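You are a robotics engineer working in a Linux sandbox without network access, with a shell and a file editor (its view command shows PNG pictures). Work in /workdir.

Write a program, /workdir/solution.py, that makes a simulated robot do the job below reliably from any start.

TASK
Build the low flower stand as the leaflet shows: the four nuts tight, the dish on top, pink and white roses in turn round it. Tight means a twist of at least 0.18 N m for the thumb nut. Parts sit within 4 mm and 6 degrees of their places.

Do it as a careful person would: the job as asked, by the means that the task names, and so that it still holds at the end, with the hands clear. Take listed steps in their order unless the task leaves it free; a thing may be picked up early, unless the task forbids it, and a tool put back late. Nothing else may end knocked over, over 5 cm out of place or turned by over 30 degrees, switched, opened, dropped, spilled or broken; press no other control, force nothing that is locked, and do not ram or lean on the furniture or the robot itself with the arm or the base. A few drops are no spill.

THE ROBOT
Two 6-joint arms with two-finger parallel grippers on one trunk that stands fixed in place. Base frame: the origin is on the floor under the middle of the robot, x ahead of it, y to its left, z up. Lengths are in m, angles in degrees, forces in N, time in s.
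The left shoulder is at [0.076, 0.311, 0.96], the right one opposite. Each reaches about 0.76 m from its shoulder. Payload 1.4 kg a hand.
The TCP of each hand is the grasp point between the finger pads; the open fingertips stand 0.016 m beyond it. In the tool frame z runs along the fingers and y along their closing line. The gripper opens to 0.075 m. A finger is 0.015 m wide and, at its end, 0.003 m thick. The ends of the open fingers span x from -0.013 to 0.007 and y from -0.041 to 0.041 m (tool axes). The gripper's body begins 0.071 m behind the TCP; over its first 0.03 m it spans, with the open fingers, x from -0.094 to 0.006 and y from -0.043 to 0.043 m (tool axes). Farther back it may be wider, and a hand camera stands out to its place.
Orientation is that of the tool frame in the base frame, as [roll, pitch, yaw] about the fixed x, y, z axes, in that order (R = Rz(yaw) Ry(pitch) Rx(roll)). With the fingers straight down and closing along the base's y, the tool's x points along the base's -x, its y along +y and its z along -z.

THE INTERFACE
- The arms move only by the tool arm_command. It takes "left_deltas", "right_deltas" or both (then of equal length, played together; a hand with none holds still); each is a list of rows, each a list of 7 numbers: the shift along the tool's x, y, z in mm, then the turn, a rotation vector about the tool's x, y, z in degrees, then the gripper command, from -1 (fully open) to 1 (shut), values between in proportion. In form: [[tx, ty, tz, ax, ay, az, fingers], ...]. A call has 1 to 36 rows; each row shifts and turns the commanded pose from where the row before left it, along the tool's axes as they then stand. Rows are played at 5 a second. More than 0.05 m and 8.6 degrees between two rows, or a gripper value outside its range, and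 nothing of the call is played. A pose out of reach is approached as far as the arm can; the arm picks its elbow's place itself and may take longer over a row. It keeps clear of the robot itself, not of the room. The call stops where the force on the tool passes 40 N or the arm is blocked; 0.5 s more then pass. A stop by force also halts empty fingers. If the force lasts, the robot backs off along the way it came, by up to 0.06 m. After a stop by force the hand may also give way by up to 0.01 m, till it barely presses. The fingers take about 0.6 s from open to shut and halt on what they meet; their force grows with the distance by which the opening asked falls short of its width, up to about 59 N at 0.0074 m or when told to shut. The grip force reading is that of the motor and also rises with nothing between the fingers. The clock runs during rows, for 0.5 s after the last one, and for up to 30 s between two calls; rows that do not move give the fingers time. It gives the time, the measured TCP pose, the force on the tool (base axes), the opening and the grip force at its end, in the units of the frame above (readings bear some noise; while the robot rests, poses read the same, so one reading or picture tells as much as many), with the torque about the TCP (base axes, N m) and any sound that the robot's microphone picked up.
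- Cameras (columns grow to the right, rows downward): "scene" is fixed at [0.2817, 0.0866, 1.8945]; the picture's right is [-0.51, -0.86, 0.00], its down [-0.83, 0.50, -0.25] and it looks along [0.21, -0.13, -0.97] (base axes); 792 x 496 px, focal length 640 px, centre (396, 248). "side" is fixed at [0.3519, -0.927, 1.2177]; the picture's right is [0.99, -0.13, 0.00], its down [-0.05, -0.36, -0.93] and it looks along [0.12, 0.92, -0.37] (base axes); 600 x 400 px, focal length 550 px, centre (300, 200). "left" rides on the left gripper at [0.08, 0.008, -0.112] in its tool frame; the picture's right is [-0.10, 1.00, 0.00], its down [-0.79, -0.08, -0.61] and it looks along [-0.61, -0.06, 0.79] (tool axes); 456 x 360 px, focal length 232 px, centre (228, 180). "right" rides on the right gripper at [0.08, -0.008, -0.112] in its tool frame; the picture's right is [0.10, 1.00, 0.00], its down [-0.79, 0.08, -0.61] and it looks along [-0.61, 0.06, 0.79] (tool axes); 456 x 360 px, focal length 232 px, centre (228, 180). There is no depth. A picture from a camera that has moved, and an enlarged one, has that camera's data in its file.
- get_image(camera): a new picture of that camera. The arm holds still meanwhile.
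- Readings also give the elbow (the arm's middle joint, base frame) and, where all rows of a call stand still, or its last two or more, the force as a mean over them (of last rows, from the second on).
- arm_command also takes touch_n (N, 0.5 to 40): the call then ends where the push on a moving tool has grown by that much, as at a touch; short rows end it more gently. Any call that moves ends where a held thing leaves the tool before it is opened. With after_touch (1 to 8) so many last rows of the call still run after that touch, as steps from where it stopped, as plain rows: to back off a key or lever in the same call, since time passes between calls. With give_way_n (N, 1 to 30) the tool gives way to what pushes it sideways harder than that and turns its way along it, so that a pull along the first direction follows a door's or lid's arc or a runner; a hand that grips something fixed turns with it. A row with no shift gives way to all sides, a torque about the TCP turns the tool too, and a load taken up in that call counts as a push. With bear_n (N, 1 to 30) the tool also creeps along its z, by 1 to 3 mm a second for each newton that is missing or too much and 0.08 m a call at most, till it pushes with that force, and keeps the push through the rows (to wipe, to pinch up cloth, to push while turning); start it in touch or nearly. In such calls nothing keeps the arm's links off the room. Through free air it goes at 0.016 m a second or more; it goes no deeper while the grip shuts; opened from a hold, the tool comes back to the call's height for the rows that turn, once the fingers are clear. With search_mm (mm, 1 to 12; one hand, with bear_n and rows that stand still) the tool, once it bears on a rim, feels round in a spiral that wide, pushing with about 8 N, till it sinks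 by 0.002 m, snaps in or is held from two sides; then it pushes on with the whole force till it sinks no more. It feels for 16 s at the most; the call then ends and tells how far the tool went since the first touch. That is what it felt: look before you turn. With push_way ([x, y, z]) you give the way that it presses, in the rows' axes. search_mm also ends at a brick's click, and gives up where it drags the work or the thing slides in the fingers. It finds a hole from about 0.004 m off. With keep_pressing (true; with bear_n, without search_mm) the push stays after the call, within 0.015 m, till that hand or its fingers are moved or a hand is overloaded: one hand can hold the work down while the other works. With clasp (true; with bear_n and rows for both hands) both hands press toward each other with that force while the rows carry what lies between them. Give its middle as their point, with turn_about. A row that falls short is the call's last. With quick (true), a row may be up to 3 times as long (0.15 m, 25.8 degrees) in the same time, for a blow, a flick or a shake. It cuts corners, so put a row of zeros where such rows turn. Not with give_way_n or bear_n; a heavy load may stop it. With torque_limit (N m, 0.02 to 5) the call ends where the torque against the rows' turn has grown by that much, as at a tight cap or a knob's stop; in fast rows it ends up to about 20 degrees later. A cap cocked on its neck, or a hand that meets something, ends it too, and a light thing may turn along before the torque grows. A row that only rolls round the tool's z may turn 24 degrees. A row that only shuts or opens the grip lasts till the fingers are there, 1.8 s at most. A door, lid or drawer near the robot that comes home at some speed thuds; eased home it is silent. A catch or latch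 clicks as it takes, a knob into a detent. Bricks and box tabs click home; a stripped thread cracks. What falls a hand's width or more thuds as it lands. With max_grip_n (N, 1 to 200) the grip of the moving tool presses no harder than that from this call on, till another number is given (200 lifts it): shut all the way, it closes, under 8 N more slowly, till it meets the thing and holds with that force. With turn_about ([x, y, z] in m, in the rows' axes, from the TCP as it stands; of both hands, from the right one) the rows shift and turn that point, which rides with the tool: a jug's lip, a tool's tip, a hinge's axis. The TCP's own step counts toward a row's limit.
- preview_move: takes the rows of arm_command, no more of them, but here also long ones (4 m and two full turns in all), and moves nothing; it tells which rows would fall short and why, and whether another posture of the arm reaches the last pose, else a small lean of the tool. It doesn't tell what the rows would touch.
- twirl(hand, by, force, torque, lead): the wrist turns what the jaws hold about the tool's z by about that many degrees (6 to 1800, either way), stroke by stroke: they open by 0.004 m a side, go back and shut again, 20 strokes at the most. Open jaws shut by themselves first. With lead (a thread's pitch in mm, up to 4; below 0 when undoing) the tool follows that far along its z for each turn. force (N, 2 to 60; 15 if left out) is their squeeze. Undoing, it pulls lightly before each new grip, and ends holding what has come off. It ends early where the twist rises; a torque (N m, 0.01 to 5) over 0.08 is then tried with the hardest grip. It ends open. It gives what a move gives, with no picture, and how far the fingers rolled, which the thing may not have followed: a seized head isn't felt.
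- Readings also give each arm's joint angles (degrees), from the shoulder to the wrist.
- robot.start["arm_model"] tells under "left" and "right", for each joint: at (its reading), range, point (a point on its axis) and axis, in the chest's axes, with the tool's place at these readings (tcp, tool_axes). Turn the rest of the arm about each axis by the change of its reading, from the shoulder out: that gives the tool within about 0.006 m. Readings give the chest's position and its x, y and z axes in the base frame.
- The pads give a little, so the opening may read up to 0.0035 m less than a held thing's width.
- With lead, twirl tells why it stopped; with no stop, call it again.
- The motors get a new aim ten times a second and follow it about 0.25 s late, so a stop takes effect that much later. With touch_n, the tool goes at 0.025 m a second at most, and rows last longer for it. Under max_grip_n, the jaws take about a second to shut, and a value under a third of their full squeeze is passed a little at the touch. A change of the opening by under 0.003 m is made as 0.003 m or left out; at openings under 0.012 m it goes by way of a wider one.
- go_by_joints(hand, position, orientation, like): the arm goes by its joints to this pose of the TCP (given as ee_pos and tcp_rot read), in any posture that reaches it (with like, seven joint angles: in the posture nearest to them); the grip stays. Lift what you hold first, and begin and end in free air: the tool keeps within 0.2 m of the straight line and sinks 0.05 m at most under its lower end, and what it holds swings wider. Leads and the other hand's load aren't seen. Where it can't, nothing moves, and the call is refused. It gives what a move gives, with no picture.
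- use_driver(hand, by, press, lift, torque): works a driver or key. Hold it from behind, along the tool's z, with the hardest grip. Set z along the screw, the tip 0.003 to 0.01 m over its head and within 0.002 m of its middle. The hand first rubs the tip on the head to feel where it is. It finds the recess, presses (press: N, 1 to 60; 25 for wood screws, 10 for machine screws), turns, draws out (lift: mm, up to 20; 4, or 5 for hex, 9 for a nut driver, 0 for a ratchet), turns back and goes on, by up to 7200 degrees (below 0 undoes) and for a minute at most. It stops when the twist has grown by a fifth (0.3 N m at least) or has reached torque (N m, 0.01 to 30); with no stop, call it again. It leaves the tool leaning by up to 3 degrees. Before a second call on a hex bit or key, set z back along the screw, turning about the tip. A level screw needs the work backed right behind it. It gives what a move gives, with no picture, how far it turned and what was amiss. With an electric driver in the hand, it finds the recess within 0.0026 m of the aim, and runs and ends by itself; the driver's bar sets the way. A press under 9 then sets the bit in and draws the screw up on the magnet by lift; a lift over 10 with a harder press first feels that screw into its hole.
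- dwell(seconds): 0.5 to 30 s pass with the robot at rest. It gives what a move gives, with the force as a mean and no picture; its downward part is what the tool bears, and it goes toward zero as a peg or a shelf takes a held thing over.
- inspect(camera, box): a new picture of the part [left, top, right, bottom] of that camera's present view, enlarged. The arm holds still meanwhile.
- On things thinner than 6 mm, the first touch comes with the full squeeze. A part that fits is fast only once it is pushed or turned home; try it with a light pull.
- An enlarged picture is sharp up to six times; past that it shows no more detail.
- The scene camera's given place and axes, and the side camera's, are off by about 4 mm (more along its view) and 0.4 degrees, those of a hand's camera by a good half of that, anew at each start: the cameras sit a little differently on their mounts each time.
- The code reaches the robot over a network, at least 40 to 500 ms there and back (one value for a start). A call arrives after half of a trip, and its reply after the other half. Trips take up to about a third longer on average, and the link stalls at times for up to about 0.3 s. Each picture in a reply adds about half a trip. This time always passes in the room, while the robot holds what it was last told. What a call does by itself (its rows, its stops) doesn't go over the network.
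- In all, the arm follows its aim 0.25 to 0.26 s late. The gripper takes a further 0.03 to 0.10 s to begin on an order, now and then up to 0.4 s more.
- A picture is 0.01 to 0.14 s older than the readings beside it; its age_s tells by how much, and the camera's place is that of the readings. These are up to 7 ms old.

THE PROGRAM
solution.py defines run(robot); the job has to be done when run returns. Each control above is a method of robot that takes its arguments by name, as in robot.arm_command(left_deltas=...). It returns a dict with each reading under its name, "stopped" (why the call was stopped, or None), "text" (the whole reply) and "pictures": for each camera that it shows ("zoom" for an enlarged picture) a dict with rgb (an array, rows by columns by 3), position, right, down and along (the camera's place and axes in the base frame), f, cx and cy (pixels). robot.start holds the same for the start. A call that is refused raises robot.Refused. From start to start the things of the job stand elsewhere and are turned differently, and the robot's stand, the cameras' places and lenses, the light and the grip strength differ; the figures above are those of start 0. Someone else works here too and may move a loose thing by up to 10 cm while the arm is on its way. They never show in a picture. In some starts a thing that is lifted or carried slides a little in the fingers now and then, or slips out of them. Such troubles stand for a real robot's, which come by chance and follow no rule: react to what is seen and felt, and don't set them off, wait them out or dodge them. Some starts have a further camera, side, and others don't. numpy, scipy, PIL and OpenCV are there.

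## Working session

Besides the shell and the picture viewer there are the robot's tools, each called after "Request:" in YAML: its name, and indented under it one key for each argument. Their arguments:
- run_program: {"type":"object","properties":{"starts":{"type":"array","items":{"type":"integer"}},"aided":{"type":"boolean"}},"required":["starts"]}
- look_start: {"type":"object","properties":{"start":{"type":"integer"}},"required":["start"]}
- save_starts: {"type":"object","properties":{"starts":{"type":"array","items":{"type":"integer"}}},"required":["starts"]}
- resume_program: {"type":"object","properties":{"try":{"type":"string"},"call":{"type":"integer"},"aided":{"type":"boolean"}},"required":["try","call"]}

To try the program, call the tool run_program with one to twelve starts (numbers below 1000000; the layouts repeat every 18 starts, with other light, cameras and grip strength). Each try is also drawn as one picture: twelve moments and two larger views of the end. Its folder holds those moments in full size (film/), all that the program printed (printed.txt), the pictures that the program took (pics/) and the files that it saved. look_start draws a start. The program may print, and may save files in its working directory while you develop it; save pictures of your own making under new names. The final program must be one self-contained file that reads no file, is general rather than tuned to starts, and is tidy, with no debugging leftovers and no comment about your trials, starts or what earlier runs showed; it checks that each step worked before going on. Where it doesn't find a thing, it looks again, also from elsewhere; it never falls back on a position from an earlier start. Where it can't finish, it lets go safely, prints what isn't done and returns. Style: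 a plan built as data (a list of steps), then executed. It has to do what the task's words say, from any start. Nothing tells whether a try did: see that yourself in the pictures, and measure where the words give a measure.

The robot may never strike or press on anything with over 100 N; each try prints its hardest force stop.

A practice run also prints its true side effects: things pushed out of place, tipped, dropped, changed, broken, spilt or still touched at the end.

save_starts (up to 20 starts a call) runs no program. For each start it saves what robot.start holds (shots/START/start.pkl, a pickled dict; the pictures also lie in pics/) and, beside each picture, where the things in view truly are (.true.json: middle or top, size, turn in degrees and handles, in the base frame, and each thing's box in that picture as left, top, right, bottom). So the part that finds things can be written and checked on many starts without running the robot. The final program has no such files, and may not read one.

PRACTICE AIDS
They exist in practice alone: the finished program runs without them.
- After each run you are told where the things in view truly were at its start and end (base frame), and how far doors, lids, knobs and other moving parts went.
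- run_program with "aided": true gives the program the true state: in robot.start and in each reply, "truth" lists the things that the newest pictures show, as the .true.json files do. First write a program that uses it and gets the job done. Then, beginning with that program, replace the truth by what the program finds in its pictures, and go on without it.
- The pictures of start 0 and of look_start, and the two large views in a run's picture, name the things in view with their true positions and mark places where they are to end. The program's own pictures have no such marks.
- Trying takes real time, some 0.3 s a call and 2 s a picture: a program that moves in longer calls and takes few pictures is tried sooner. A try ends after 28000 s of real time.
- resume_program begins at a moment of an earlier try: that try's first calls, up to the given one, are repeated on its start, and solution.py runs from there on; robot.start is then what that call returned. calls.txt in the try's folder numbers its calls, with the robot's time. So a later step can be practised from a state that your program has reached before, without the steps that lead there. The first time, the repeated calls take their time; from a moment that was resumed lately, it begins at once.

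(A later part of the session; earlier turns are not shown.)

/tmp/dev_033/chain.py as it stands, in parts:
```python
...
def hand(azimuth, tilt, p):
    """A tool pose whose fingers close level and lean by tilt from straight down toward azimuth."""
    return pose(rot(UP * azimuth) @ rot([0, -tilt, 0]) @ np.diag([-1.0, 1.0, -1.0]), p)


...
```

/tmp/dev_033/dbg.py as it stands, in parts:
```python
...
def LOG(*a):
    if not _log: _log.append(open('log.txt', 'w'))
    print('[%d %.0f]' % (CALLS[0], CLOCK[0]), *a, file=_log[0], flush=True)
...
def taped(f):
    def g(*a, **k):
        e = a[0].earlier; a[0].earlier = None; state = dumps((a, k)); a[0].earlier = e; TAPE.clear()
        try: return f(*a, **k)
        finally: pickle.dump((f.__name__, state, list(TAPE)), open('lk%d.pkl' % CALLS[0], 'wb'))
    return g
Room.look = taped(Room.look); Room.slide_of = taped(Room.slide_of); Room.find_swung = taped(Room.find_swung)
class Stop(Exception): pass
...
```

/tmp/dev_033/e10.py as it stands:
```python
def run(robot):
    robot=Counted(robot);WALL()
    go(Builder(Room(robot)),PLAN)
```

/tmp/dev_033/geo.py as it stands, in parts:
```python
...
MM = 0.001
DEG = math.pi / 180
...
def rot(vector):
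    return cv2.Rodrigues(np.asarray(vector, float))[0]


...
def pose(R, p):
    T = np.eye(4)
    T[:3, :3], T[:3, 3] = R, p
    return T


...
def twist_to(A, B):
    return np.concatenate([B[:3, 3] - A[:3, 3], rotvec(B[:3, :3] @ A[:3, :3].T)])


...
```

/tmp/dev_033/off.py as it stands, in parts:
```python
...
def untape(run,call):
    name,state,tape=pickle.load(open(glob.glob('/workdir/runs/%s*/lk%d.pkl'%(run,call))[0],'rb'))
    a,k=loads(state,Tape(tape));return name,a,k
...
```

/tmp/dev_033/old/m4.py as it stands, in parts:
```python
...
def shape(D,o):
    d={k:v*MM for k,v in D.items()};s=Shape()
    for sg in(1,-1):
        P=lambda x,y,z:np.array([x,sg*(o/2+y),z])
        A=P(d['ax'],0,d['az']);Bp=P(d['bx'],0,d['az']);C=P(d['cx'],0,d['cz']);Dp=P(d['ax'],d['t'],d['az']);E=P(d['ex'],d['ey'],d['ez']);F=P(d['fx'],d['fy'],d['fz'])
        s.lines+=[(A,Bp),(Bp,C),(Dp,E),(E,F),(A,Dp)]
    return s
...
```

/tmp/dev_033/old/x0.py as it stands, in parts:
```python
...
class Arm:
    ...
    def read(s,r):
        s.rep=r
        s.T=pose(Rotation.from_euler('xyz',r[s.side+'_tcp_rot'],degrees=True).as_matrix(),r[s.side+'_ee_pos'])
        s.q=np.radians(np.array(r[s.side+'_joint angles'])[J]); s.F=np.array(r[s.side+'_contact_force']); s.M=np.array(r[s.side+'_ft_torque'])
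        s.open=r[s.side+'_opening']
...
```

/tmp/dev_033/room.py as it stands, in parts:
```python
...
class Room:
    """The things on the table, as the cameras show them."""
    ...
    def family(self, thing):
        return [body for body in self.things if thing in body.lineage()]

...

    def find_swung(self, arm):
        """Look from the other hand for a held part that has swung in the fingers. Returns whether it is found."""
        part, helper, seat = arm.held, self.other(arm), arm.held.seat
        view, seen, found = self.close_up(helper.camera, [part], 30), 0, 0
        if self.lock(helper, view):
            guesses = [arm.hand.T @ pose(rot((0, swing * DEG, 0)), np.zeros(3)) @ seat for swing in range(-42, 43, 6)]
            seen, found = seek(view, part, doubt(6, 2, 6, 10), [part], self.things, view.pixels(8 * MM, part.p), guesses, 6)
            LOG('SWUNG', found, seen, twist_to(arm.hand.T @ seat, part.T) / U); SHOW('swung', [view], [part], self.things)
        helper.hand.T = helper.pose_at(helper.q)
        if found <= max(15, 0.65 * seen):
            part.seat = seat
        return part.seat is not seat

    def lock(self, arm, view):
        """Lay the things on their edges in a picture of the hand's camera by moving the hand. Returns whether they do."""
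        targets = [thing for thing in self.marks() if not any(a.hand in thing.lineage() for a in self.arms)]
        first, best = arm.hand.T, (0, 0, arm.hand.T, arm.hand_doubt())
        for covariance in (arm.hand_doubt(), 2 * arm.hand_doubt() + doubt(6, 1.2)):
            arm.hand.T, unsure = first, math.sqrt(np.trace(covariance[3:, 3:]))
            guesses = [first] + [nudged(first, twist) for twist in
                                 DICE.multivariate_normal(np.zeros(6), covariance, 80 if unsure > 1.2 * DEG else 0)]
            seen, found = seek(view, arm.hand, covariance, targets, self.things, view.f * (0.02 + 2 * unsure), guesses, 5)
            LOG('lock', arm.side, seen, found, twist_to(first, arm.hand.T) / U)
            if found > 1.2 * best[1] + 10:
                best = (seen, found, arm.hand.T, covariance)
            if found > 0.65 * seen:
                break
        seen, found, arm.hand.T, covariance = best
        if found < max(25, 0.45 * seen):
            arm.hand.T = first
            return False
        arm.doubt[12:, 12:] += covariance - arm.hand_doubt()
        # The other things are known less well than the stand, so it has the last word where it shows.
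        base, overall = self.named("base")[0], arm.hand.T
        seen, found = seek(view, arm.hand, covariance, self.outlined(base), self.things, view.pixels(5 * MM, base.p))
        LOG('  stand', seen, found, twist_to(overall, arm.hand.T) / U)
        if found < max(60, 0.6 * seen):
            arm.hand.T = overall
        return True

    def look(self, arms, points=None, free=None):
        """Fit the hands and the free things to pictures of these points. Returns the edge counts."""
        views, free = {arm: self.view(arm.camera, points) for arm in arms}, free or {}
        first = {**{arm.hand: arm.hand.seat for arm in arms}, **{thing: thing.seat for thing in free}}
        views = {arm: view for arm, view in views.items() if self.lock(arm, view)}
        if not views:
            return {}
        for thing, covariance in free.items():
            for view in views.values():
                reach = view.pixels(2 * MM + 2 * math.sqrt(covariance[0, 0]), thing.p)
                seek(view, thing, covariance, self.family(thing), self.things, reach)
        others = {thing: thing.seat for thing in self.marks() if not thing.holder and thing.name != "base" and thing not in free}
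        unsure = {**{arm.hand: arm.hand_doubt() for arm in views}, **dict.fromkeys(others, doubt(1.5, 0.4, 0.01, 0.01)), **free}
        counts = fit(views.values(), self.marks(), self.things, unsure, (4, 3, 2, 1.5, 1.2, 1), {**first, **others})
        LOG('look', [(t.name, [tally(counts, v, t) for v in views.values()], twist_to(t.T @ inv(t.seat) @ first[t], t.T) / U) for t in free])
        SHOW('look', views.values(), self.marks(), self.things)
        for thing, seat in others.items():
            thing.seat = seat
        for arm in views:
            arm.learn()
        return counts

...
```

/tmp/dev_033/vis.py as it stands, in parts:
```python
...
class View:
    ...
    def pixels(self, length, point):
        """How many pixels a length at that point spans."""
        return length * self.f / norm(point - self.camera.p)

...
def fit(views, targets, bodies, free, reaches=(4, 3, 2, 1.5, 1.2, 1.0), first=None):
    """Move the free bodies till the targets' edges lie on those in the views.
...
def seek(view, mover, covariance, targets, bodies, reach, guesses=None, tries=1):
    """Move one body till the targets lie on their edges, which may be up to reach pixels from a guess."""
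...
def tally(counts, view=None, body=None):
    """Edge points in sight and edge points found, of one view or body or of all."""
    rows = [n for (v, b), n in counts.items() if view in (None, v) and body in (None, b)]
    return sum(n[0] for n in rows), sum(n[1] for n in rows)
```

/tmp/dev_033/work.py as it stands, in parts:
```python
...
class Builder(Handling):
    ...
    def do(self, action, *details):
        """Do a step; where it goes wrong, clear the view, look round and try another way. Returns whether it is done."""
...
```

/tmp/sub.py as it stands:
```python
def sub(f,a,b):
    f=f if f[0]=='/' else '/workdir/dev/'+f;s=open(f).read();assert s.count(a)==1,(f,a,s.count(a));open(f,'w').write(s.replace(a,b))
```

```bash
cd /workdir; export OMP_NUM_THREADS=1; cat > /tmp/e.py <<'E'
exec(open('/tmp/sub.py').read())
s=open('/workdir/dev/room.py').read()
a=s.index('    def find_swung(self, arm):');b=s.index('    def lock(self, arm, view):')
s=s[:a]+'''    def find_swung(self, views, part, covariance):
        """Search wider for a held part that matches badly: it may have swung in the fingers. Returns whether it has."""
        grasp, seat = part.holder.T, part.seat
        swing = 4 * DEG * np.append(np.cross(grasp[:3, 1], part.p - grasp[:3, 3]), grasp[:3, 1])
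        unsure = 2 * covariance + np.outer(swing, swing)
        guesses = [grasp @ pose(rot((0, angle, 0)), np.zeros(3)) @ seat
                   for angle in np.linspace(-42, 42, 2 * int(part.shape.size / (3.5 * MM)) + 1) * DEG]

        def share():
            seen, found = tally(fit(views, [part], self.things, {part: unsure}))
            return found / (seen + 5)

        best = (share() + 0.12, seat)
        shares = [best[0] - 0.12]
        for view in views if best[0] < 0.8 else ():
            part.seat = seat
            seek(view, part, unsure, [part], self.things, view.pixels(14 * MM, part.p), guesses, 4)
            shares.append(share())
            best = max(best, (shares[-1], part.seat), key=lambda match: match[0])
        part.seat = best[1]
        LOG('SWUNG' if part.seat is not seat else '  hold', part.name, np.round(shares, 2), twist_to(grasp @ seat, part.T) / U)
        return part.seat is not seat

'''+s[b:]
open('/workdir/dev/room.py','w').write(s)
sub('room.py','''                seek(view, thing, covariance, self.family(thing), self.things, reach)
''','''                seek(view, thing, covariance, self.family(thing), self.things, reach)
            if any(thing is arm.held for arm in arms) and self.find_swung(views.values(), thing, covariance):
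                first[thing] = thing.seat
''')
sub('room.py','''            arm.hand.T = first
            return False
''','''            arm.hand.T = first
            return bool(arm.held) and seen < 40
''')
sub('room.py','''        """Lay the things on their edges in a picture of the hand's camera by moving the hand. Returns whether they do."""''',
'''        """Move the hand till the things lie on their edges in its camera's picture. Returns whether the picture is of use."""''')
sub('dbg.py','; Room.find_swung = taped(Room.find_swung)','')
E
python /tmp/e.py; ./mk.sh work.py e10.py; cat > /tmp/u2.py <<'E'
exec(open('/workdir/dev/off.py').read())
os.makedirs('/tmp/o2',exist_ok=True);os.chdir('/tmp/o2');[os.remove(f) for f in glob.glob('d*.jpg')]
for run,c in [('033_start64',c) for c in (693,699,703,706,719,762,765)]+[('033_start58',c) for c in (803,806,819,832)]+[('033_start62',c) for c in (141,144,162,166,192,280)]:
    name,a,k=untape(run,c);LOG(run,c);t=time.time()
    getattr(Room,name)(*a,**k);LOG('t',round(time.time()-t,1))
print(''.join(l for l in open('log.txt') if 'lock' not in l and '  stand' not in l))
E
python /tmp/u2.py | cut -c7-190
```

```text
033_start64 693
  hold dish [0.66 0.64 0.66] [0. 0. 0. 0. 0. 0.]
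look [('dish', [(212, 170), (200, 141)], array([-0.1 , -0.54,  0.36, -0.19, -0.11, -0.15]))]
t 1.0
033_start64 699
  hold dish [0.71] [0. 0. 0. 0. 0. 0.]
look [('dish', [(212, 167), (242, 150)], array([ 0.11,  1.37,  0.01,  0.1 ,  0.2 , -0.03]))]
t 0.8
033_start64 703
SWUNG dish [0.36 0.72 0.72] [ 6.96  4.47 -0.53  3.57 -4.5   0.4 ]
look [('dish', [(198, 164), (249, 177)], array([-0.01,  0.01, -0.08, -0.01,  0.04, -0.04]))]
t 1.2
033_start64 706
SWUNG dish [0.38 0.56 0.37] [ 6.04  3.06 -4.5   2.63 -5.04  0.34]
look [('dish', [(199, 168), (238, 140)], array([-0.79, -0.06, -0.96, -0.2 ,  0.72,  0.13]))]
t 1.1
033_start64 719
SWUNG dish [0.4  0.74 0.74] [ 4.09  3.7  -1.67  3.09 -3.42 -1.29]
look [('dish', [(198, 166), (207, 139)], array([-0.04, -0.13, -0.09, -0.13,  0.02, -0.04]))]
t 1.0
033_start64 762
SWUNG dish [0.41 0.65 0.64] [-3.14 -2.01  0.18 -1.85  3.25 -1.75]
look [('dish', [(212, 174), (247, 164)], array([ 0.04,  0.01,  0.02,  0.01, -0.01,  0.01]))]
t 1.0
033_start64 765
SWUNG dish [0.43 0.68 0.5 ] [-2.22 -2.53 -0.78 -2.37  1.61 -1.14]
look [('dish', [(213, 170), (215, 143)], array([ 0.28, -0.03, -0.3 , -0.15, -0.06, -0.02]))]
t 0.9
033_start58 803
SWUNG dish [0.37 0.7  0.7 ] [-4.69 -1.61  0.14 -2.1   3.85 -1.44]
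look [('dish', [(212, 180), (234, 147)], array([ 0.15,  0.12, -0.19, -0.04,  0.  , -0.01]))]
t 0.9
033_start58 806
SWUNG dish [0.32 0.62 0.47] [-5.47 -0.14  1.4  -2.59  3.51  1.23]
look [('dish', [(211, 136), (241, 144)], array([-0.02,  0.1 ,  0.24,  0.13, -0.06, -0.07]))]
t 0.9
033_start58 819
SWUNG dish [0.35 0.69 0.49] [-3.06  0.54  0.06 -1.62  2.15 -0.14]
look [('dish', [(214, 179), (202, 123)], array([ 0.19,  0.08, -0.16, -0.08, -0.05,  0.06]))]
t 0.9
033_start58 832
SWUNG dish [0.43 0.61 0.48] [-2.26  2.08  0.65 -0.8   1.03  2.22]
look [('dish', [(212, 174), (246, 150)], array([ 0.12,  0.14,  0.01,  0.06, -0.04,  0.07]))]
t 0.9
033_start62 141
SWUNG post [0.54 0.5  0.7 ] [12.33  0.41 -2.27  0.87 -0.05 -2.33]
look [('post', [(52, 36), (65, 63)], array([-5.1 , -0.07,  2.62, -0.52,  0.34,  0.07]))]
t 0.7
033_start62 144
  hold post [0.49 0.12 0.5 ] [0. 0. 0. 0. 0. 0.]
look [('post', [(77, 26), (73, 51)], array([-2.03, -0.35,  1.67, -1.1 , -0.52,  1.63]))]
t 0.8
033_start62 162
SWUNG post [0.52 0.8  0.58] [12.72 -1.38 -1.24 -0.52  0.07 -7.71]
look [('post', [(74, 70), (72, 53)], array([-0.2 ,  0.03, -0.31,  0.01,  0.03, -0.05]))]
t 0.7
033_start62 166
SWUNG post [0.4  0.61 0.61] [ 12.12  -5.06 -10.49   0.36   0.06  -2.3 ]
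look [('post', [(73, 27), (71, 62)], array([-0.19,  0.03,  0.04,  0.02,  0.02,  0.11]))]
t 1.4
033_start62 192
SWUNG post [0.46 0.81 0.53] [12.01 -1.22 -2.9   0.06  0.07  0.04]
look [('post', [(71, 54), (70, 67)], array([-0.17,  0.02,  0.06,  0.01,  0.15,  0.02]))]
t 0.7
033_start62 280
SWUNG post [0.34 0.51 0.48] [ 9.08  2.01 -3.62 -0.38 -2.79 -0.41]
look [('post', [(57, 39), (76, 9)], array([-2.98,  0.03,  1.5 , -0.27,  0.29, -0.33]))]
t 0.7
```

```bash
cd /workdir; wc -l dev/*.py; cat mk.sh; cat dev/work.py
```

```text
   215 dev/arm.py
    79 dev/chain.py
    94 dev/dbg.py
    58 dev/dims.py
    13 dev/e1.py
     3 dev/e10.py
    20 dev/e11.py
    37 dev/e12.py
     8 dev/e13.py
    40 dev/e2.py
    31 dev/e3.py
    33 dev/e4.py
     9 dev/e5.py
    44 dev/e6.py
    29 dev/e7.py
    32 dev/e8.py
     6 dev/e9.py
    75 dev/find.py
    91 dev/geo.py
    73 dev/off.py
   101 dev/parts.py
   517 dev/room.py
   350 dev/vis.py
   645 dev/work.py
   233 dev/work_old.py
  2836 total
#!/bin/bash
cd /workdir/dev; cat geo.py vis.py chain.py parts.py find.py arm.py room.py dbg.py "$@" > ../solution.py


# ---------------------------------------------------------------- taking and placing

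# Where on the fingers (tool x, z) the part's axis lies and how high on the part (mm), its width there and
# the opening to come with (mm), the squeeze and the part's weight (N), the tilts that may be used (degrees),
# the angle after which the part looks the same (degrees), how far it is lifted free, and how far it can
# slide in the fingers without leaving them (mm).
Grip = collections.namedtuple("Grip", "pinch height width opening squeeze weight tilts period lift slide")
STEP = 7.5
AZIMUTHS = np.arange(0, 360, STEP)
GRIPS = {
    "post": Grip((0, 3), 82, 12, 30, 59, 0.6, range(61, 77, 3), 90, 51, 50),
    "plate": Grip((6, 13), 7, 36, 56, 59, 2.7, range(35, 56, 3), 90, 35, 8),
    "nut": Grip((6, 14), 5, 25, 42, 25, 0.7, range(30, 56, 5), STEP, 25, 0),
    "dish": Grip((0, 3), 92, 40, 55, 30, 2.6, range(45, 76, 5), 45, 30, 0),
    "rose": Grip((0, 6), 47, 38, 50, 15, 0.1, range(40, 76, 5), STEP, 35, 0),
}
FALLEN = {
    "post": GRIPS["post"]._replace(pinch=(-2, 13), tilts=range(61, 121, 6)),
    "nut": GRIPS["nut"]._replace(pinch=(0, 10), height=7, tilts=range(-54, 140, 8)),
    "rose": GRIPS["rose"]._replace(tilts=range(40, 140, 8)),
}


def hold(grip, azimuth, tilt):
    """The hand's pose in the frame of the part that it holds, from angles in degrees."""
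    R = hand(azimuth * DEG, tilt * DEG, np.zeros(3))[:3, :3]
    return pose(R, (UP * grip.height - R @ (grip.pinch[0], 0, grip.pinch[1])) * MM)


def backed(T, distance):
    return shifted(T, -distance * T[:3, 2])


def around(p, radius, low, high):
    return p + np.array([(a * radius, b * radius, z) for a, b in CORNERS for z in (low, high)])


def astray(part):
    """Whether a part is loose, but doesn't stand on the table."""
    return not part.holder and (lean_of(part.T) > 3 * DEG or part.p[2] > TABLE + 2 * MM)


def release_pose(part, place, grasp):
    """The pose in which a part is let go at a place. On the table it lies, or leans as far as the hand needs."""
    if place[2, 3] > TABLE + 1 * MM:
        return place
    tilt = math.atan2(-grasp[2, 0], -grasp[2, 2]) / DEG
    lean = tilt - np.clip(tilt - RESTS[part.name][0], -25, 48 if part.name in FALLEN else 80)
    return part.shape.rested(place[:3, :3] @ rot(grasp[:3, 1] * lean * DEG), place[:3, 3] + UP * 3 * MM * (abs(lean) > 1))


class Handling:
    """Chooses how to hold parts, takes them, and brings them to a pose."""

    def __init__(self, room):
        self.room = room
        self.whim = 0.0  # how much chance has a say in the choice of a grasp, so that a new try differs from the last

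    def ease(self, arm, part, H, opening):
        """How easily the hand gets to H, where it holds the part, and away: 0 or less if not at all."""
        grip, room = GRIPS[part.name], self.room
        halfway, lifted, highest = (shifted(H, UP * rise * MM) for rise in (grip.lift / 2, grip.lift, grip.lift + grip.slide))
        if any(arm.chain.leeway(arm.chain.angles(X)) < 0 for X in (H, lifted)):
            return -1.0
        qs = [arm.solve(X) for X in (H, backed(H, 0.02), backed(H, 0.05), halfway, lifted)]
        leeway = min(arm.chain.leeway(q) for q in qs)
        if leeway < 2 * DEG:
            return -1.0
        gap = room.clearance(arm, qs, opening * MM, [part] + room.other(arm).bodies, False,
                             slack=grip.height < 10 or H[2, 3] < TABLE + 0.025).min()
        ease = min(gap / (10 * MM), leeway / (12 * DEG), 1.0) + 0.1 * gap / 0.03 + 0.1 * leeway
        ease *= 1 if arm.chain.leeway(arm.solve(highest)) > 2 * DEG else 0.7
        return ease * DICE.uniform(1 - self.whim, 1) if gap > 0 else -1.0

    def headroom(self, arm, H):
        """How far the hand can rise straight from H, up to the length by which its part may slide."""
        rises = np.linspace(0, GRIPS[arm.held.name].slide * MM, 6)
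        qs = [arm.solve(shifted(H, UP * rise)) for rise in rises[1:]]
        gaps = self.room.clearance(arm, qs, arm.opening, self.room.other(arm).bodies, False)
        return rises[np.argmin([arm.chain.leeway(q) > 2 * DEG and gap > 4 * MM for q, gap in zip(qs, gaps)] + [False])]

    def arcs(self, arm, nut, place, grasp):
        """From each azimuth, how many degrees a hand with this grasp can turn a nut at that place clockwise."""
        qs = {i: arm.solve(spun(place, azimuth) @ grasp) for i, azimuth in enumerate(AZIMUTHS)}
        qs = {i: q for i, q in qs.items() if arm.chain.leeway(q) > 4 * DEG}
        free = np.zeros(len(AZIMUTHS), bool)
        if qs:
            free[list(qs)] = self.room.clearance(arm, list(qs.values()), 46 * MM, [nut] + self.room.other(arm).bodies,
                                                 False, 0.012, True) > 6 * MM
        return STEP * np.array([min(np.argmin(np.roll(free, -i - 1)[::-1]) - 1, 20) for i in range(len(free))])

    def placings(self, arm, part, place, grasp, turns):
        """How easily a hand with this grasp holds the part at the place, turned by each of these angles."""
        eases = np.array([self.ease(arm, part, release_pose(part, spun(place, turn), grasp) @ grasp, GRIPS[part.name].width + 10)
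                          for turn in turns])
        if part.name == "nut" and place[2, 3] > TABLE + 0.1:
            return np.minimum(1.5 * eases, self.arcs(arm, part, place, grasp) / 150)
        return eases

    def choose(self, arm, part, T, place):
        """The easiest grasp that takes the part from T to the place, after its ease."""
        usual, best = GRIPS[part.name], (-1.0, None)
        grip = FALLEN.get(part.name, usual) if lean_of(T) > 45 * DEG else usual
        azimuths = AZIMUTHS[AZIMUTHS % (90 if part.name == "post" else STEP) == 0]
        for tilt in grip.tilts:
            liking, grasps = 1 - 0.008 * abs(tilt - usual.tilts[0]), [hold(grip, azimuth, tilt) for azimuth in azimuths]
            taking = np.array([self.ease(arm, part, T @ grasp, grip.opening) for grasp in grasps])
            if taking.max() * liking > max(best[0], 0):
                placing = self.placings(arm, part, place, grasps[0], azimuths)
                placing = np.array([placing[(azimuths - azimuth) % grip.period == 0].max() for azimuth in azimuths])
                eases = liking * np.minimum(taking, placing) * (0.8 + 0.2 * np.maximum(taking, placing).clip(0, 1))
                best = max(best, (eases.max(), grasps[np.argmax(eases)]), key=lambda option: option[0])
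        return best

    def handiest(self, parts, place):
        """Of all ways to bring one of these parts to the place: the best one's ease, grasp, arm and part."""
        options = []
        for arm, part in sorted(itertools.product(self.room.arms, parts), key=lambda pair: norm(pair[0].chain.origin - pair[1].p)):
            options.append((*self.choose(arm, part, part.T, place), arm, part))
            if options[-1][0] > 0.5 + self.whim:
                break
        return max(options, key=lambda option: option[0])

    def facing(self, arm, place):
        """The held part's pose at the place, turned by whole periods to where the arm holds it most easily, or None."""
        turns, grasp = np.arange(0, 360, GRIPS[arm.held.name].period), inv(arm.held.seat)
        eases = self.placings(arm, arm.held, place, grasp, turns)
        return release_pose(arm.held, spun(place, turns[np.argmax(eases)]), grasp) if eases.max() > 0 else None

    def holding(self):
        return next((arm for arm in self.room.arms if arm.held), None)

    def fetch(self, parts, place):
        """Get one of these parts into a hand that can bring it to the place. Returns the arm and the part's goal."""
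        parts = list(filter(astray, parts)) or parts
        for _ in range(5):
            arm = self.holding()
            if not arm:
                ease, grasp, arm, part = self.handiest(parts, place)
                LOG('fetch', part.name, arm.side, round(ease, 2), part.p, None if grasp is None else round(math.atan2(-grasp[2, 0], -grasp[2, 2]) / DEG))
                if ease <= 0:
                    self.relay(parts, place)
                    continue
                self.take(arm, part, grasp)
            goal = self.facing(arm, place)
            if goal is not None:
                return arm, goal
            self.relay([arm.held], place)
        raise Trouble(f"no arm can bring a {parts[0].name} to its place")

    def relay(self, parts, place=None):
        """Set one of these parts down on the table, where an arm can take it on to the place."""
        room, arm = self.room, self.holding()
        for T in room.free_places(parts[0])[:60:2]:
            if place is None or RESTS[parts[0].name][0] or any(self.choose(taker, parts[0], T, place)[0] > 0.1 for taker in room.arms):
                if not self.holding():
                    ease, grasp, arm, part = self.handiest(parts, T)
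                    if ease <= 0:
                        continue
                    LOG('relay grasp', arm.side, round(ease, 2), round(math.atan2(-grasp[2, 0], -grasp[2, 2]) / DEG))
                    self.take(arm, part, grasp)
                goal = self.facing(arm, T)
                if goal is not None:
                    LOG('RELAY', arm.held.name, goal[:3, 3], round(lean_of(goal) / DEG))
                    return self.set_down(arm, goal)
        raise Trouble(f"no arm can bring a {parts[0].name} to its place")

    def set_down(self, arm, goal):
        """Let the held part down on the table, and see where it has come to rest."""
        room, part = self.room, arm.held
        room.travel(arm, shifted(goal, UP * (0.02 + arm.slide * max(goal[2, 2], 0))) @ inv(part.seat))
        room.look([arm], None, {part: doubt(2, 2)})
        self.sink(arm, goal, 1.0)
        self.let_go(arm, None)
        part.lost = True
        room.review()

    def grip(self, arm, part, grasp):
        """Close in on a part by the hand's own camera, and shut the fingers on it."""
        room, grip = self.room, GRIPS[part.name]
        room.park(room.other(arm))
        arm.open_to(grip.opening * MM)
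        room.travel(arm, backed(part.T @ grasp, 0.05))
        rack = part.holder if part.holder and part.holder.name in CONTENTS else part
        free = {rack: doubt(3, 4, 3, 3) if astray(part) else doubt(2, 1, 0.01, 0.01)}
        free.setdefault(part, doubt(0.7, 1, 0.01, 0.5))
        for distance in (0.015, 0):
            counts = room.look([arm], around(np.append((part.T @ grasp)[:2, 3] if astray(part) else part.p[:2], part.p[2]), 0.06, 0, 0.1), free)
            seen, found = np.sum([tally(counts, body=body) for body in room.family(rack)], axis=0)
            if found < max(8, (0.25 if part.name == "nut" else 0.4) * seen):
                part.lost = not part.holder
                raise Trouble(f"the {part.name} is not where it was")
            arm.glide(backed(part.T @ grasp, distance))
        arm.settle(part.T @ grasp, 1.5 * MM)
        LOG('settle miss', twist_to(arm.hand.T, part.T @ grasp) / U, arm.trim / DEG)
        arm.shut(grip.squeeze)
        LOG('shut', arm.opening, arm.reply[arm.side + '_gripper_force'], twist_to(arm.hand.T, part.T @ grasp) / U)
        if abs(arm.opening - (grip.width - 1) * MM) > 4 * MM:
            raise Trouble(f"the {part.name} is not between the fingers")
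        part.T = shifted(part.T, -arm.hand.T[:3, 1] * apply(inv(arm.hand.T), apply(part.T, UP * grip.height * MM))[1])
        arm.carry(part, grip)

    def take(self, arm, part, grasp):
        self.grip(arm, part, grasp)
        lifted = shifted(arm.hand.T, UP * GRIPS[part.name].lift * MM)
        arm.glide(shifted(lifted, UP * self.headroom(arm, lifted)), 0.006)
        LOG('lifted', arm.opening, arm.reply[arm.side + '_gripper_force'])

    def sight(self, arm, points, unsure=1.0):
        """Measure the held part against the stand round these points, from both hands. Returns whether it shows."""
        room = self.room
        counts = room.look([arm, room.other(arm)], points, {arm.held: doubt(1.2 * unsure, unsure)})
        seen, found = np.sum([tally(counts, body=body) for body in room.outlined(room.named("base")[0])], axis=0)
        if found < 0.35 * seen:
            raise Trouble("the stand is not where it was")
        seen, found = tally(counts, body=arm.held)
        return found > max(12, 0.45 * seen)

    def allow_for_slide(self, arm):
        """See whether a post has slid in the fingers; what looks so is checked before another background."""
        post, room = arm.held, self.room
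        slide = room.slide_of(arm) if post.name == "post" else 0.0
        if 4 * MM < slide < math.inf:
            step = 0.015 * unit(np.cross(UP, post.p - room.other(arm).camera.p))
            for T in [T for T in (shifted(post.T, step), shifted(post.T, -step)) if self.fits(arm, T)][:1]:
                arm.glide(T @ inv(post.seat))
                slide = min(slide, room.slide_of(arm))
            post.T = post.T @ upright(-UP * max(slide, 0))
            LOG('SLID', slide)

    def check_hold(self, arm, points):
        """See how the held part lies in the fingers."""
        self.allow_for_slide(arm)
        if not (self.sight(arm, points, 2) or self.room.find_swung(arm) and self.sight(arm, points, 2)):
            raise Trouble(f"the {arm.held.name} is not seen in the fingers")

    def fits(self, arm, T):
        """Whether the arm can hold its part at T."""
        q = arm.solve(T @ inv(arm.held.seat))
        return arm.chain.leeway(q) > 2 * DEG and self.room.clearance(arm, [q], arm.opening, load=False, slack=True)[0] > 2 * MM

    def carry(self, arm, T, points):
        """Bring the held part to T, high enough to clear the stand had it slid, with the other hand's camera on these points."""
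        arm.slide = self.headroom(arm, T @ inv(arm.held.seat))
        self.room.travel(arm, shifted(T, UP * arm.slide) @ inv(arm.held.seat))
        if arm.held.name == "post":
            self.room.watch(arm, points)
            self.allow_for_slide(arm)
            if self.fits(arm, T):
                arm.glide(T @ inv(arm.held.seat))
        self.room.watch(arm, points)
        self.check_hold(arm, points)

    def hover(self, arm, T, points, within):
        """Bring the held part to T, in free air, by what both hands' cameras show."""
        part = arm.held
        if not self.fits(arm, T):
            raise Trouble(f"the {part.name} lies badly in the fingers")
< truncated lines 290-393 >
...oal
        seen, found = tally(room.look([arm, room.other(arm)], points, {part: doubt(1.0, 1.0)}), body=part)
        LOG('left', part.name, found, seen)
        if found < 0.3 * seen or not self.sits(part, goal, 1.5):
            part.ride(None)
            raise Trouble(f"the {part.name} has not stayed in its place")
        part.T = spun(goal, wrap(yaw_of(part.T) - yaw_of(goal)) / DEG * (part.name == "dish"))

    def take_stock(self):
        """Find the things, and how the hands and their cameras truly lie."""
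        room = self.room
        for arm in room.arms:
            room.park(arm)
            room.find_fingers(arm)
        room.survey()
        for arm in room.arms:
            room.calibrate(arm)
        self.sockets = sorted(SOCKETS, key=lambda socket: -norm(apply(self.base.T, socket)[:2]))

    def fit_post(self, number):
        """Set a post's lowest corner into the socket, push it into the socket's corner, and stand it up there."""
        place = self.on_base(self.sockets[number] + UP * SOCKET_FLOOR)
        if self.fitted("post", place):
            return
        arm, goal = self.fetch(self.loose("post"), place)
        post, mouth = arm.held, shifted(goal, UP * (SOCKET_TOP - SOCKET_FLOOR))
        points = around(mouth[:3, 3], 0.02, -0.02, 0.06)
        self.carry(arm, shifted(mouth, UP * 0.015), points)

        def leaning(corner, inside, lean, height):
            R = rot(np.cross(UP, unit(corner)) * lean * DEG)
            return pose(R @ mouth[:3, :3], mouth[:3, 3] + (corner * (6 - inside) + UP * height - R @ corner * 6) * MM)

        corners = sorted((mouth[:3, :3] @ (a, b, 0) for a, b in CORNERS), key=lambda way: way @ arm.hand.T[:3, 2])
        for corner in [way for way in corners if self.fits(arm, leaning(way, 3, 10, 2))][:2] * 2:
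            self.hover(arm, leaning(corner, 3, 10, 3), points, 1.5 * MM)
            self.press(arm, [(leaning(corner, 3, 10, -1), -1.5 * s * UP) for s in (0.3, 0.6, 1, 1, 1)]
                       + [(leaning(corner, 3 - 3 * s, 10, -2), 1.3 * s * corner - 1.5 * UP) for s in (0.2, 0.4, 0.6, 0.8, 1, 1, 1, 1)]
                       + [(leaning(corner, 0, 10 - 10 * s, -3), (1.3 - 0.5 * s) * corner - (1.5 + s) * UP) for s in np.linspace(0.1, 1, 10)]
                       + [(leaning(corner, 0, 0, -5), s * corner - 2.5 * UP) for s in (0.55, 0.3, 0, 0, 0)])
            miss = twist_to(mouth, post.T)
            LOG('entered', miss / U)
            if miss[2] < -5 * MM and norm(miss[:2]) < 4.5 * MM:
                self.sink(arm, goal, 4)
                if self.sight(arm, points) and self.sits(post, goal):
                    return self.leave(arm, self.base, goal, points)
            self.raise_to(arm, shifted(mouth, UP * 0.014), points)
        raise Trouble("the post does not go into its socket")

    def lay_plate(self):
        place = self.on_base(UP * (SOCKET_FLOOR + SHOULDER))
        if not self.fitted("plate", place):
            arm, goal = self.fetch(self.loose("plate"), place)
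            points = around(goal[:3, 3], 0.085, -0.04, 0.03)
            self.carry(arm, shifted(goal, UP * 0.026), points)
            self.lower(arm, goal, STUD_TIP - SHOULDER, points, 3)
            self.leave(arm, self.base, goal, points)

    def start_nut(self, place):
        """Set a nut on its stud and give it its first turn. Returns the arm, which is still round the nut."""
        arm, goal = self.fetch(self.loose("nut"), shifted(place, UP * THREAD))
        nut, points = arm.held, around(place[:3, 3], 0.03, -0.02, 0.03)
        self.carry(arm, shifted(goal, UP * 0.02), points)
        self.lower(arm, goal, STUD_TIP - SHOULDER - PLATE_TOP - THREAD, points, 1.5)
        grasp = inv(nut.seat)
        path = self.swing(arm, goal, grasp, 0, -max(self.arcs(arm, nut, goal, grasp)[0], STEP))
        self.make_room(arm, path)
        arm.follow(path, force=-1.5 * UP)
        arm.release(self.base)
        nut.T = goal
        return arm

    def swing(self, arm, T, grasp, start, end):
        return [arm.solve(spun(T, azimuth) @ grasp) for azimuth in np.linspace(start, end, int(abs(end - start) / 8) + 2)]

    def make_room(self, arm, path):
        if self.room.clearance(arm, path, 46 * MM, self.room.things, False).min() < 15 * MM:
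            self.room.park(self.room.other(arm))

    def nut_height(self, arm, nut, place):
        """How far the nut stands above its seat."""
        nut.T, helper = upright((*place[:2, 3], nut.p[2])), self.room.other(arm)
        for unsure in (1.5, 4):
            counts = self.room.look([arm] + [helper] * (not self.room.parked(helper)), around(place[:3, 3], 0.04, -0.03, 0.03),
                                    {nut: doubt(unsure / 3, 1, unsure)})
            seen, found = tally(counts, body=nut)
            LOG('height', twist_to(place, nut.T)[:5] / U[:5], seen, found)
            if found > max(10, 0.4 * seen):
                return nut.p[2] - place[2, 3]
        nut.ride(None)
        raise Trouble("the nut is not seen on its stud")

    def best_stroke(self, arms, nut, place):
        """The longest stroke on a nut: its arc, arm, grasp and first pose."""
        grip, level, strokes = GRIPS["nut"]._replace(pinch=(5, 15)), shifted(place, UP * 1 * MM), []
        for arm, tilt in itertools.product(arms, grip.tilts):
            arcs = self.arcs(arm, nut, level, hold(grip, 0, tilt))
            strokes.append((arcs.max(), arm, hold(grip, 0, tilt), spun(level, AZIMUTHS[np.argmax(arcs)])))
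        return max(strokes, key=lambda stroke: stroke[0] * DICE.uniform(1 - self.whim, 1))

    def screw_nut(self, number):
        """Run a nut down in light strokes, and tighten it with the hardest grip."""
        room, place = self.room, self.on_base(self.sockets[number] + UP * (SOCKET_FLOOR + SHOULDER + PLATE_TOP))
        starter = None if self.fitted("nut", place) else self.start_nut(place)
        nut = self.fitted("nut", place)
        arc, arm, grasp, start = self.best_stroke(room.arms, nut, place)
        if starter and self.best_stroke([starter], nut, place)[0] >= 0.7 * arc:
            arc, arm, grasp, start = self.best_stroke([starter], nut, place)
        LOG('arc', arm.side, round(math.atan2(-grasp[2, 0], -grasp[2, 2]) / DEG), round(wrap(yaw_of(start)) / DEG), arc)
        if arc < 3 * STEP:
            raise Trouble("no hand has room to turn the nut")
        if arm is not starter or arm.hand.T[2, 0] > -0.3:
            self.withdraw()
            arm.open_to(46 * MM)
            entry = max((spun(start, -turn) @ grasp for turn in np.arange(0, arc, STEP)), key=lambda H: self.ease(arm, nut, H, 46))
            room.travel(arm, backed(entry, 0.04))
            self.nut_height(arm, nut, place)
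            arm.glide(entry)
        self.make_room(arm, self.swing(arm, start, grasp, 0, -arc))
        height = nut.p[2] - place[2, 3]
        for stroke in range(int(10 * 360 / arc)):
            if stroke % 4 == 3:
                height = self.nut_height(arm, nut, place)
            arm.open_to(46 * MM, later=True)
            ahead = apply(inv(start), arm.hand.p + arm.hand.T[:3, 2])
            path = self.swing(arm, start, grasp, (math.atan2(ahead[1], ahead[0]) / DEG - 90) % -360 + 90, 0)
            arm.follow(path, 0.06, quick=True, max_grip_n=200)
            LOG('back', twist_to(arm.pose_at(path[-1]), arm.hand.T) / U, arm.trim / DEG)
            arm.learn_trim(path[-1])
            arm.get_in_step(anyway=norm(arm.hand.p - arm.pose_at(path[-1])[:3, 3]) > 7 * MM)
            if height > 0.2 * MM:
                turn, starting = min(arc, 360 * height / PITCH), height > THREAD - 1 * MM
                arm.open_to((GRIPS["nut"].width - 2.5) * MM, later=True)
                path = self.swing(arm, start, grasp, 0, -turn)
                arm.follow(path, 0.033 if starting else 0.05, force=-(1.5 if starting else 0.3) * UP, quick=not starting)
                LOG('stroke', stroke, twist_to(arm.pose_at(path[-1]), arm.hand.T) / U, arm.wrench, arm.opening, arm.reply[arm.side + '_gripper_force'])
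                height -= PITCH * turn / 360
                nut.T = shifted(place, UP * max(height, 0))
            elif self.tighten(arm, self.swing(arm, start, grasp, 0, -arc)):
                break
        else:
            raise Trouble("the nut does not get tight")
        arm.open_to(46 * MM)
        arm.glide(backed(arm.hand.T, 0.05))
        if abs(self.nut_height(arm, nut, place)) > 1.5 * MM:
            raise Trouble("the nut is not down on the plate")
        nut.T = place

    def tighten(self, arm, path):
        """Turn along the path bit by bit with the hardest grip. Returns whether the twist has shown the nut tight."""
        arm.open_to(0, later=True)
        twists = []
        for q in path[1:]:
            if arm.play([q + arm.offset(q)]):
                return False
            LOG('  twist', arm.wrench, twist_to(arm.pose_at(q), arm.hand.T) / U, arm.opening)
            if arm.wrench[5] > TIGHT:
                arm.shiver(q, size=1.0, rows=6)
                LOG('  shivered', arm.wrench, twist_to(arm.pose_at(q), arm.hand.T) / U)
                twists.append(arm.wrench[5])
                if max(twists) > TIGHT or sum(twist > FAIRLY_TIGHT for twist in twists) > 1:
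                    return True
        return False

    def set_dish(self):
        plate = self.room.named("plate")[0]
        place = plate.T @ upright(UP * PLATE_TOP)
        if not self.fitted("dish", place):
            arm, goal = self.fetch(self.loose("dish"), place)
            points = around(goal[:3, 3], 0.075, -0.01, 0.09)
            self.carry(arm, shifted(goal, UP * 0.036), points)
            self.lower(arm, goal, BOSS_TOP - PLATE_TOP, points, 3)
            self.leave(arm, plate, goal, points)

    def square_dish(self):
        """The dish's pose, turned by whole holes to where its axes come nearest to the base's."""
        dish = self.room.named("dish")[0]
        return spun(dish.T, 45 * round(wrap(yaw_of(self.base.T) - yaw_of(dish.T)) / (45 * DEG)))

    def rose_place(self, number):
        return self.square_dish() @ upright(HOLES[number] + UP * (FOAM - STEM_DEPTH))

    def plant_rose(self, tint, number):
        room, dish = self.room, self.room.named("dish")[0]
        if not self.fitted("rose", self.rose_place(number)):
            arm, goal = self.fetch(self.loose("rose", tint), self.rose_place(number))
            seat, points = inv(dish.T) @ goal, around(goal[:3, 3], 0.04, 0.01, 0.09)
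            self.carry(arm, shifted(goal, UP * (STEM_DEPTH + 0.012)), points)
            room.look([arm, room.other(arm)], around(dish.p, 0.085, -0.02, 0.09), {dish: doubt(0.5, 1.0, 0.01, 0.01)})
            LOG('dish', dish.p, wrap(yaw_of(dish.T) - yaw_of(self.base.T), 45 * DEG) / DEG)
            self.lower(arm, dish.T @ seat, STEM_DEPTH, points, 2)
            self.leave(arm, dish, dish.T @ seat, points)

    def check_top(self):
        """Look the top over from both hands. Set in anew a rose that doesn't sit, and turn the dish true."""
        room, dish = self.room, self.room.named("dish")[0]
        points = around(dish.p, 0.085, -0.02, 0.1)
        for _ in range(4):
            for tint, number in ROSES:
                self.plant_rose(tint, number)
            for arm in room.arms:
                room.glance(arm, dish.p + UP * 0.03, 32, 0.3)
            seen, found = tally(room.look(room.arms, points, {dish: doubt(0.5, 2, 0.01, 0.01)}), body=dish)
            if found < max(40, 0.4 * seen):
                raise Trouble("the dish is not seen on the plate")
            seats = {rose: rose.seat for rose in room.named("rose")}
            counts = room.look(room.arms, points, {rose: doubt(1, 1, 2) for rose in seats})
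            for rose, seat in seats.items():
                seen, found = tally(counts, body=rose)
                LOG('top rose', found, seen)
                if seen > 25 and (found < 0.2 * seen or not self.sits(rose, dish.T @ seat, 2)):
                    rose.ride(None)
                else:
                    rose.seat = seat
            error = wrap(yaw_of(self.base.T) - yaw_of(self.square_dish())) / DEG
            LOG('top', error)
            if not all(rose.holder for rose in seats):
                room.review()
            elif abs(error) > 2:
                self.turn_dish(spun(dish.T, error), points)
            else:
                return
        raise Trouble("the top does not come right")

    def turn_dish(self, goal, points):
        """Turn the dish on its boss by the flower in its middle."""
        dish, plate = self.room.named("dish")[0], self.room.named("plate")[0]
        ease, grasp, arm, _ = self.handiest([dish], goal)
        if ease <= 0:
            raise Trouble("no hand has room to turn the dish")
        self.grip(arm, dish, grasp)
        arm.load = 0.0
        arm.shiver(arm.solve(upright(dish.p, yaw_of(goal)) @ inv(dish.seat)))
        self.let_go(arm, plate)
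        dish.T = goal

    def do(self, action, *details):
        """Do a step; where it goes wrong, clear the view, look round and try another way. Returns whether it is done."""
        for attempt in range(8):
            self.whim = min(0.2 * attempt, 0.6)
            try:
                if attempt:
                    self.withdraw()
                if self.sockets:
                    self.room.review()
                if attempt % 3 == 0 and attempt and self.holding():
                    self.relay([self.holding().held])
                action(self, *details)
                return True
            except (Trouble, self.room.robot.Refused, ValueError) as trouble:
                LOG('TROUBLE', trouble, '' if isinstance(trouble, Trouble) else __import__('traceback').format_exc())
                print("Trouble:", trouble)
        return False

    def clear_away(self):
        """Set down what is still in a hand, and park both."""
        self.withdraw()
        if self.holding():
            self.relay([self.holding().held])
            self.withdraw()


ROSES = [("pink", number) for number in (0, 2, 4, 6)] + [("white", number) for number in (1, 3, 5, 7)]
PLAN = [
    ("finding the things", Builder.take_stock),
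    *[(f"post {number + 1}", Builder.fit_post, number) for number in range(4)],
    ("the plate", Builder.lay_plate),
    *[(f"nut {number + 1}", Builder.screw_nut, number) for number in range(4)],
    ("the dish", Builder.set_dish),
    *[(f"the {tint} rose in hole {number + 1}", Builder.plant_rose, tint, number) for tint, number in ROSES],
    ("the last check", Builder.check_top),
]


def run(robot):
    builder = Builder(Room(robot))
    undone = list(itertools.dropwhile(lambda step: builder.do(*step[1:]), PLAN))
    for thing in builder.room.things:
        thing.lost = False
    if not builder.do(Builder.clear_away):
        print("The hands are not clear.")
    print("Not done: " + ", ".join(step[0] for step in undone) if undone else "The flower stand is built.")
```

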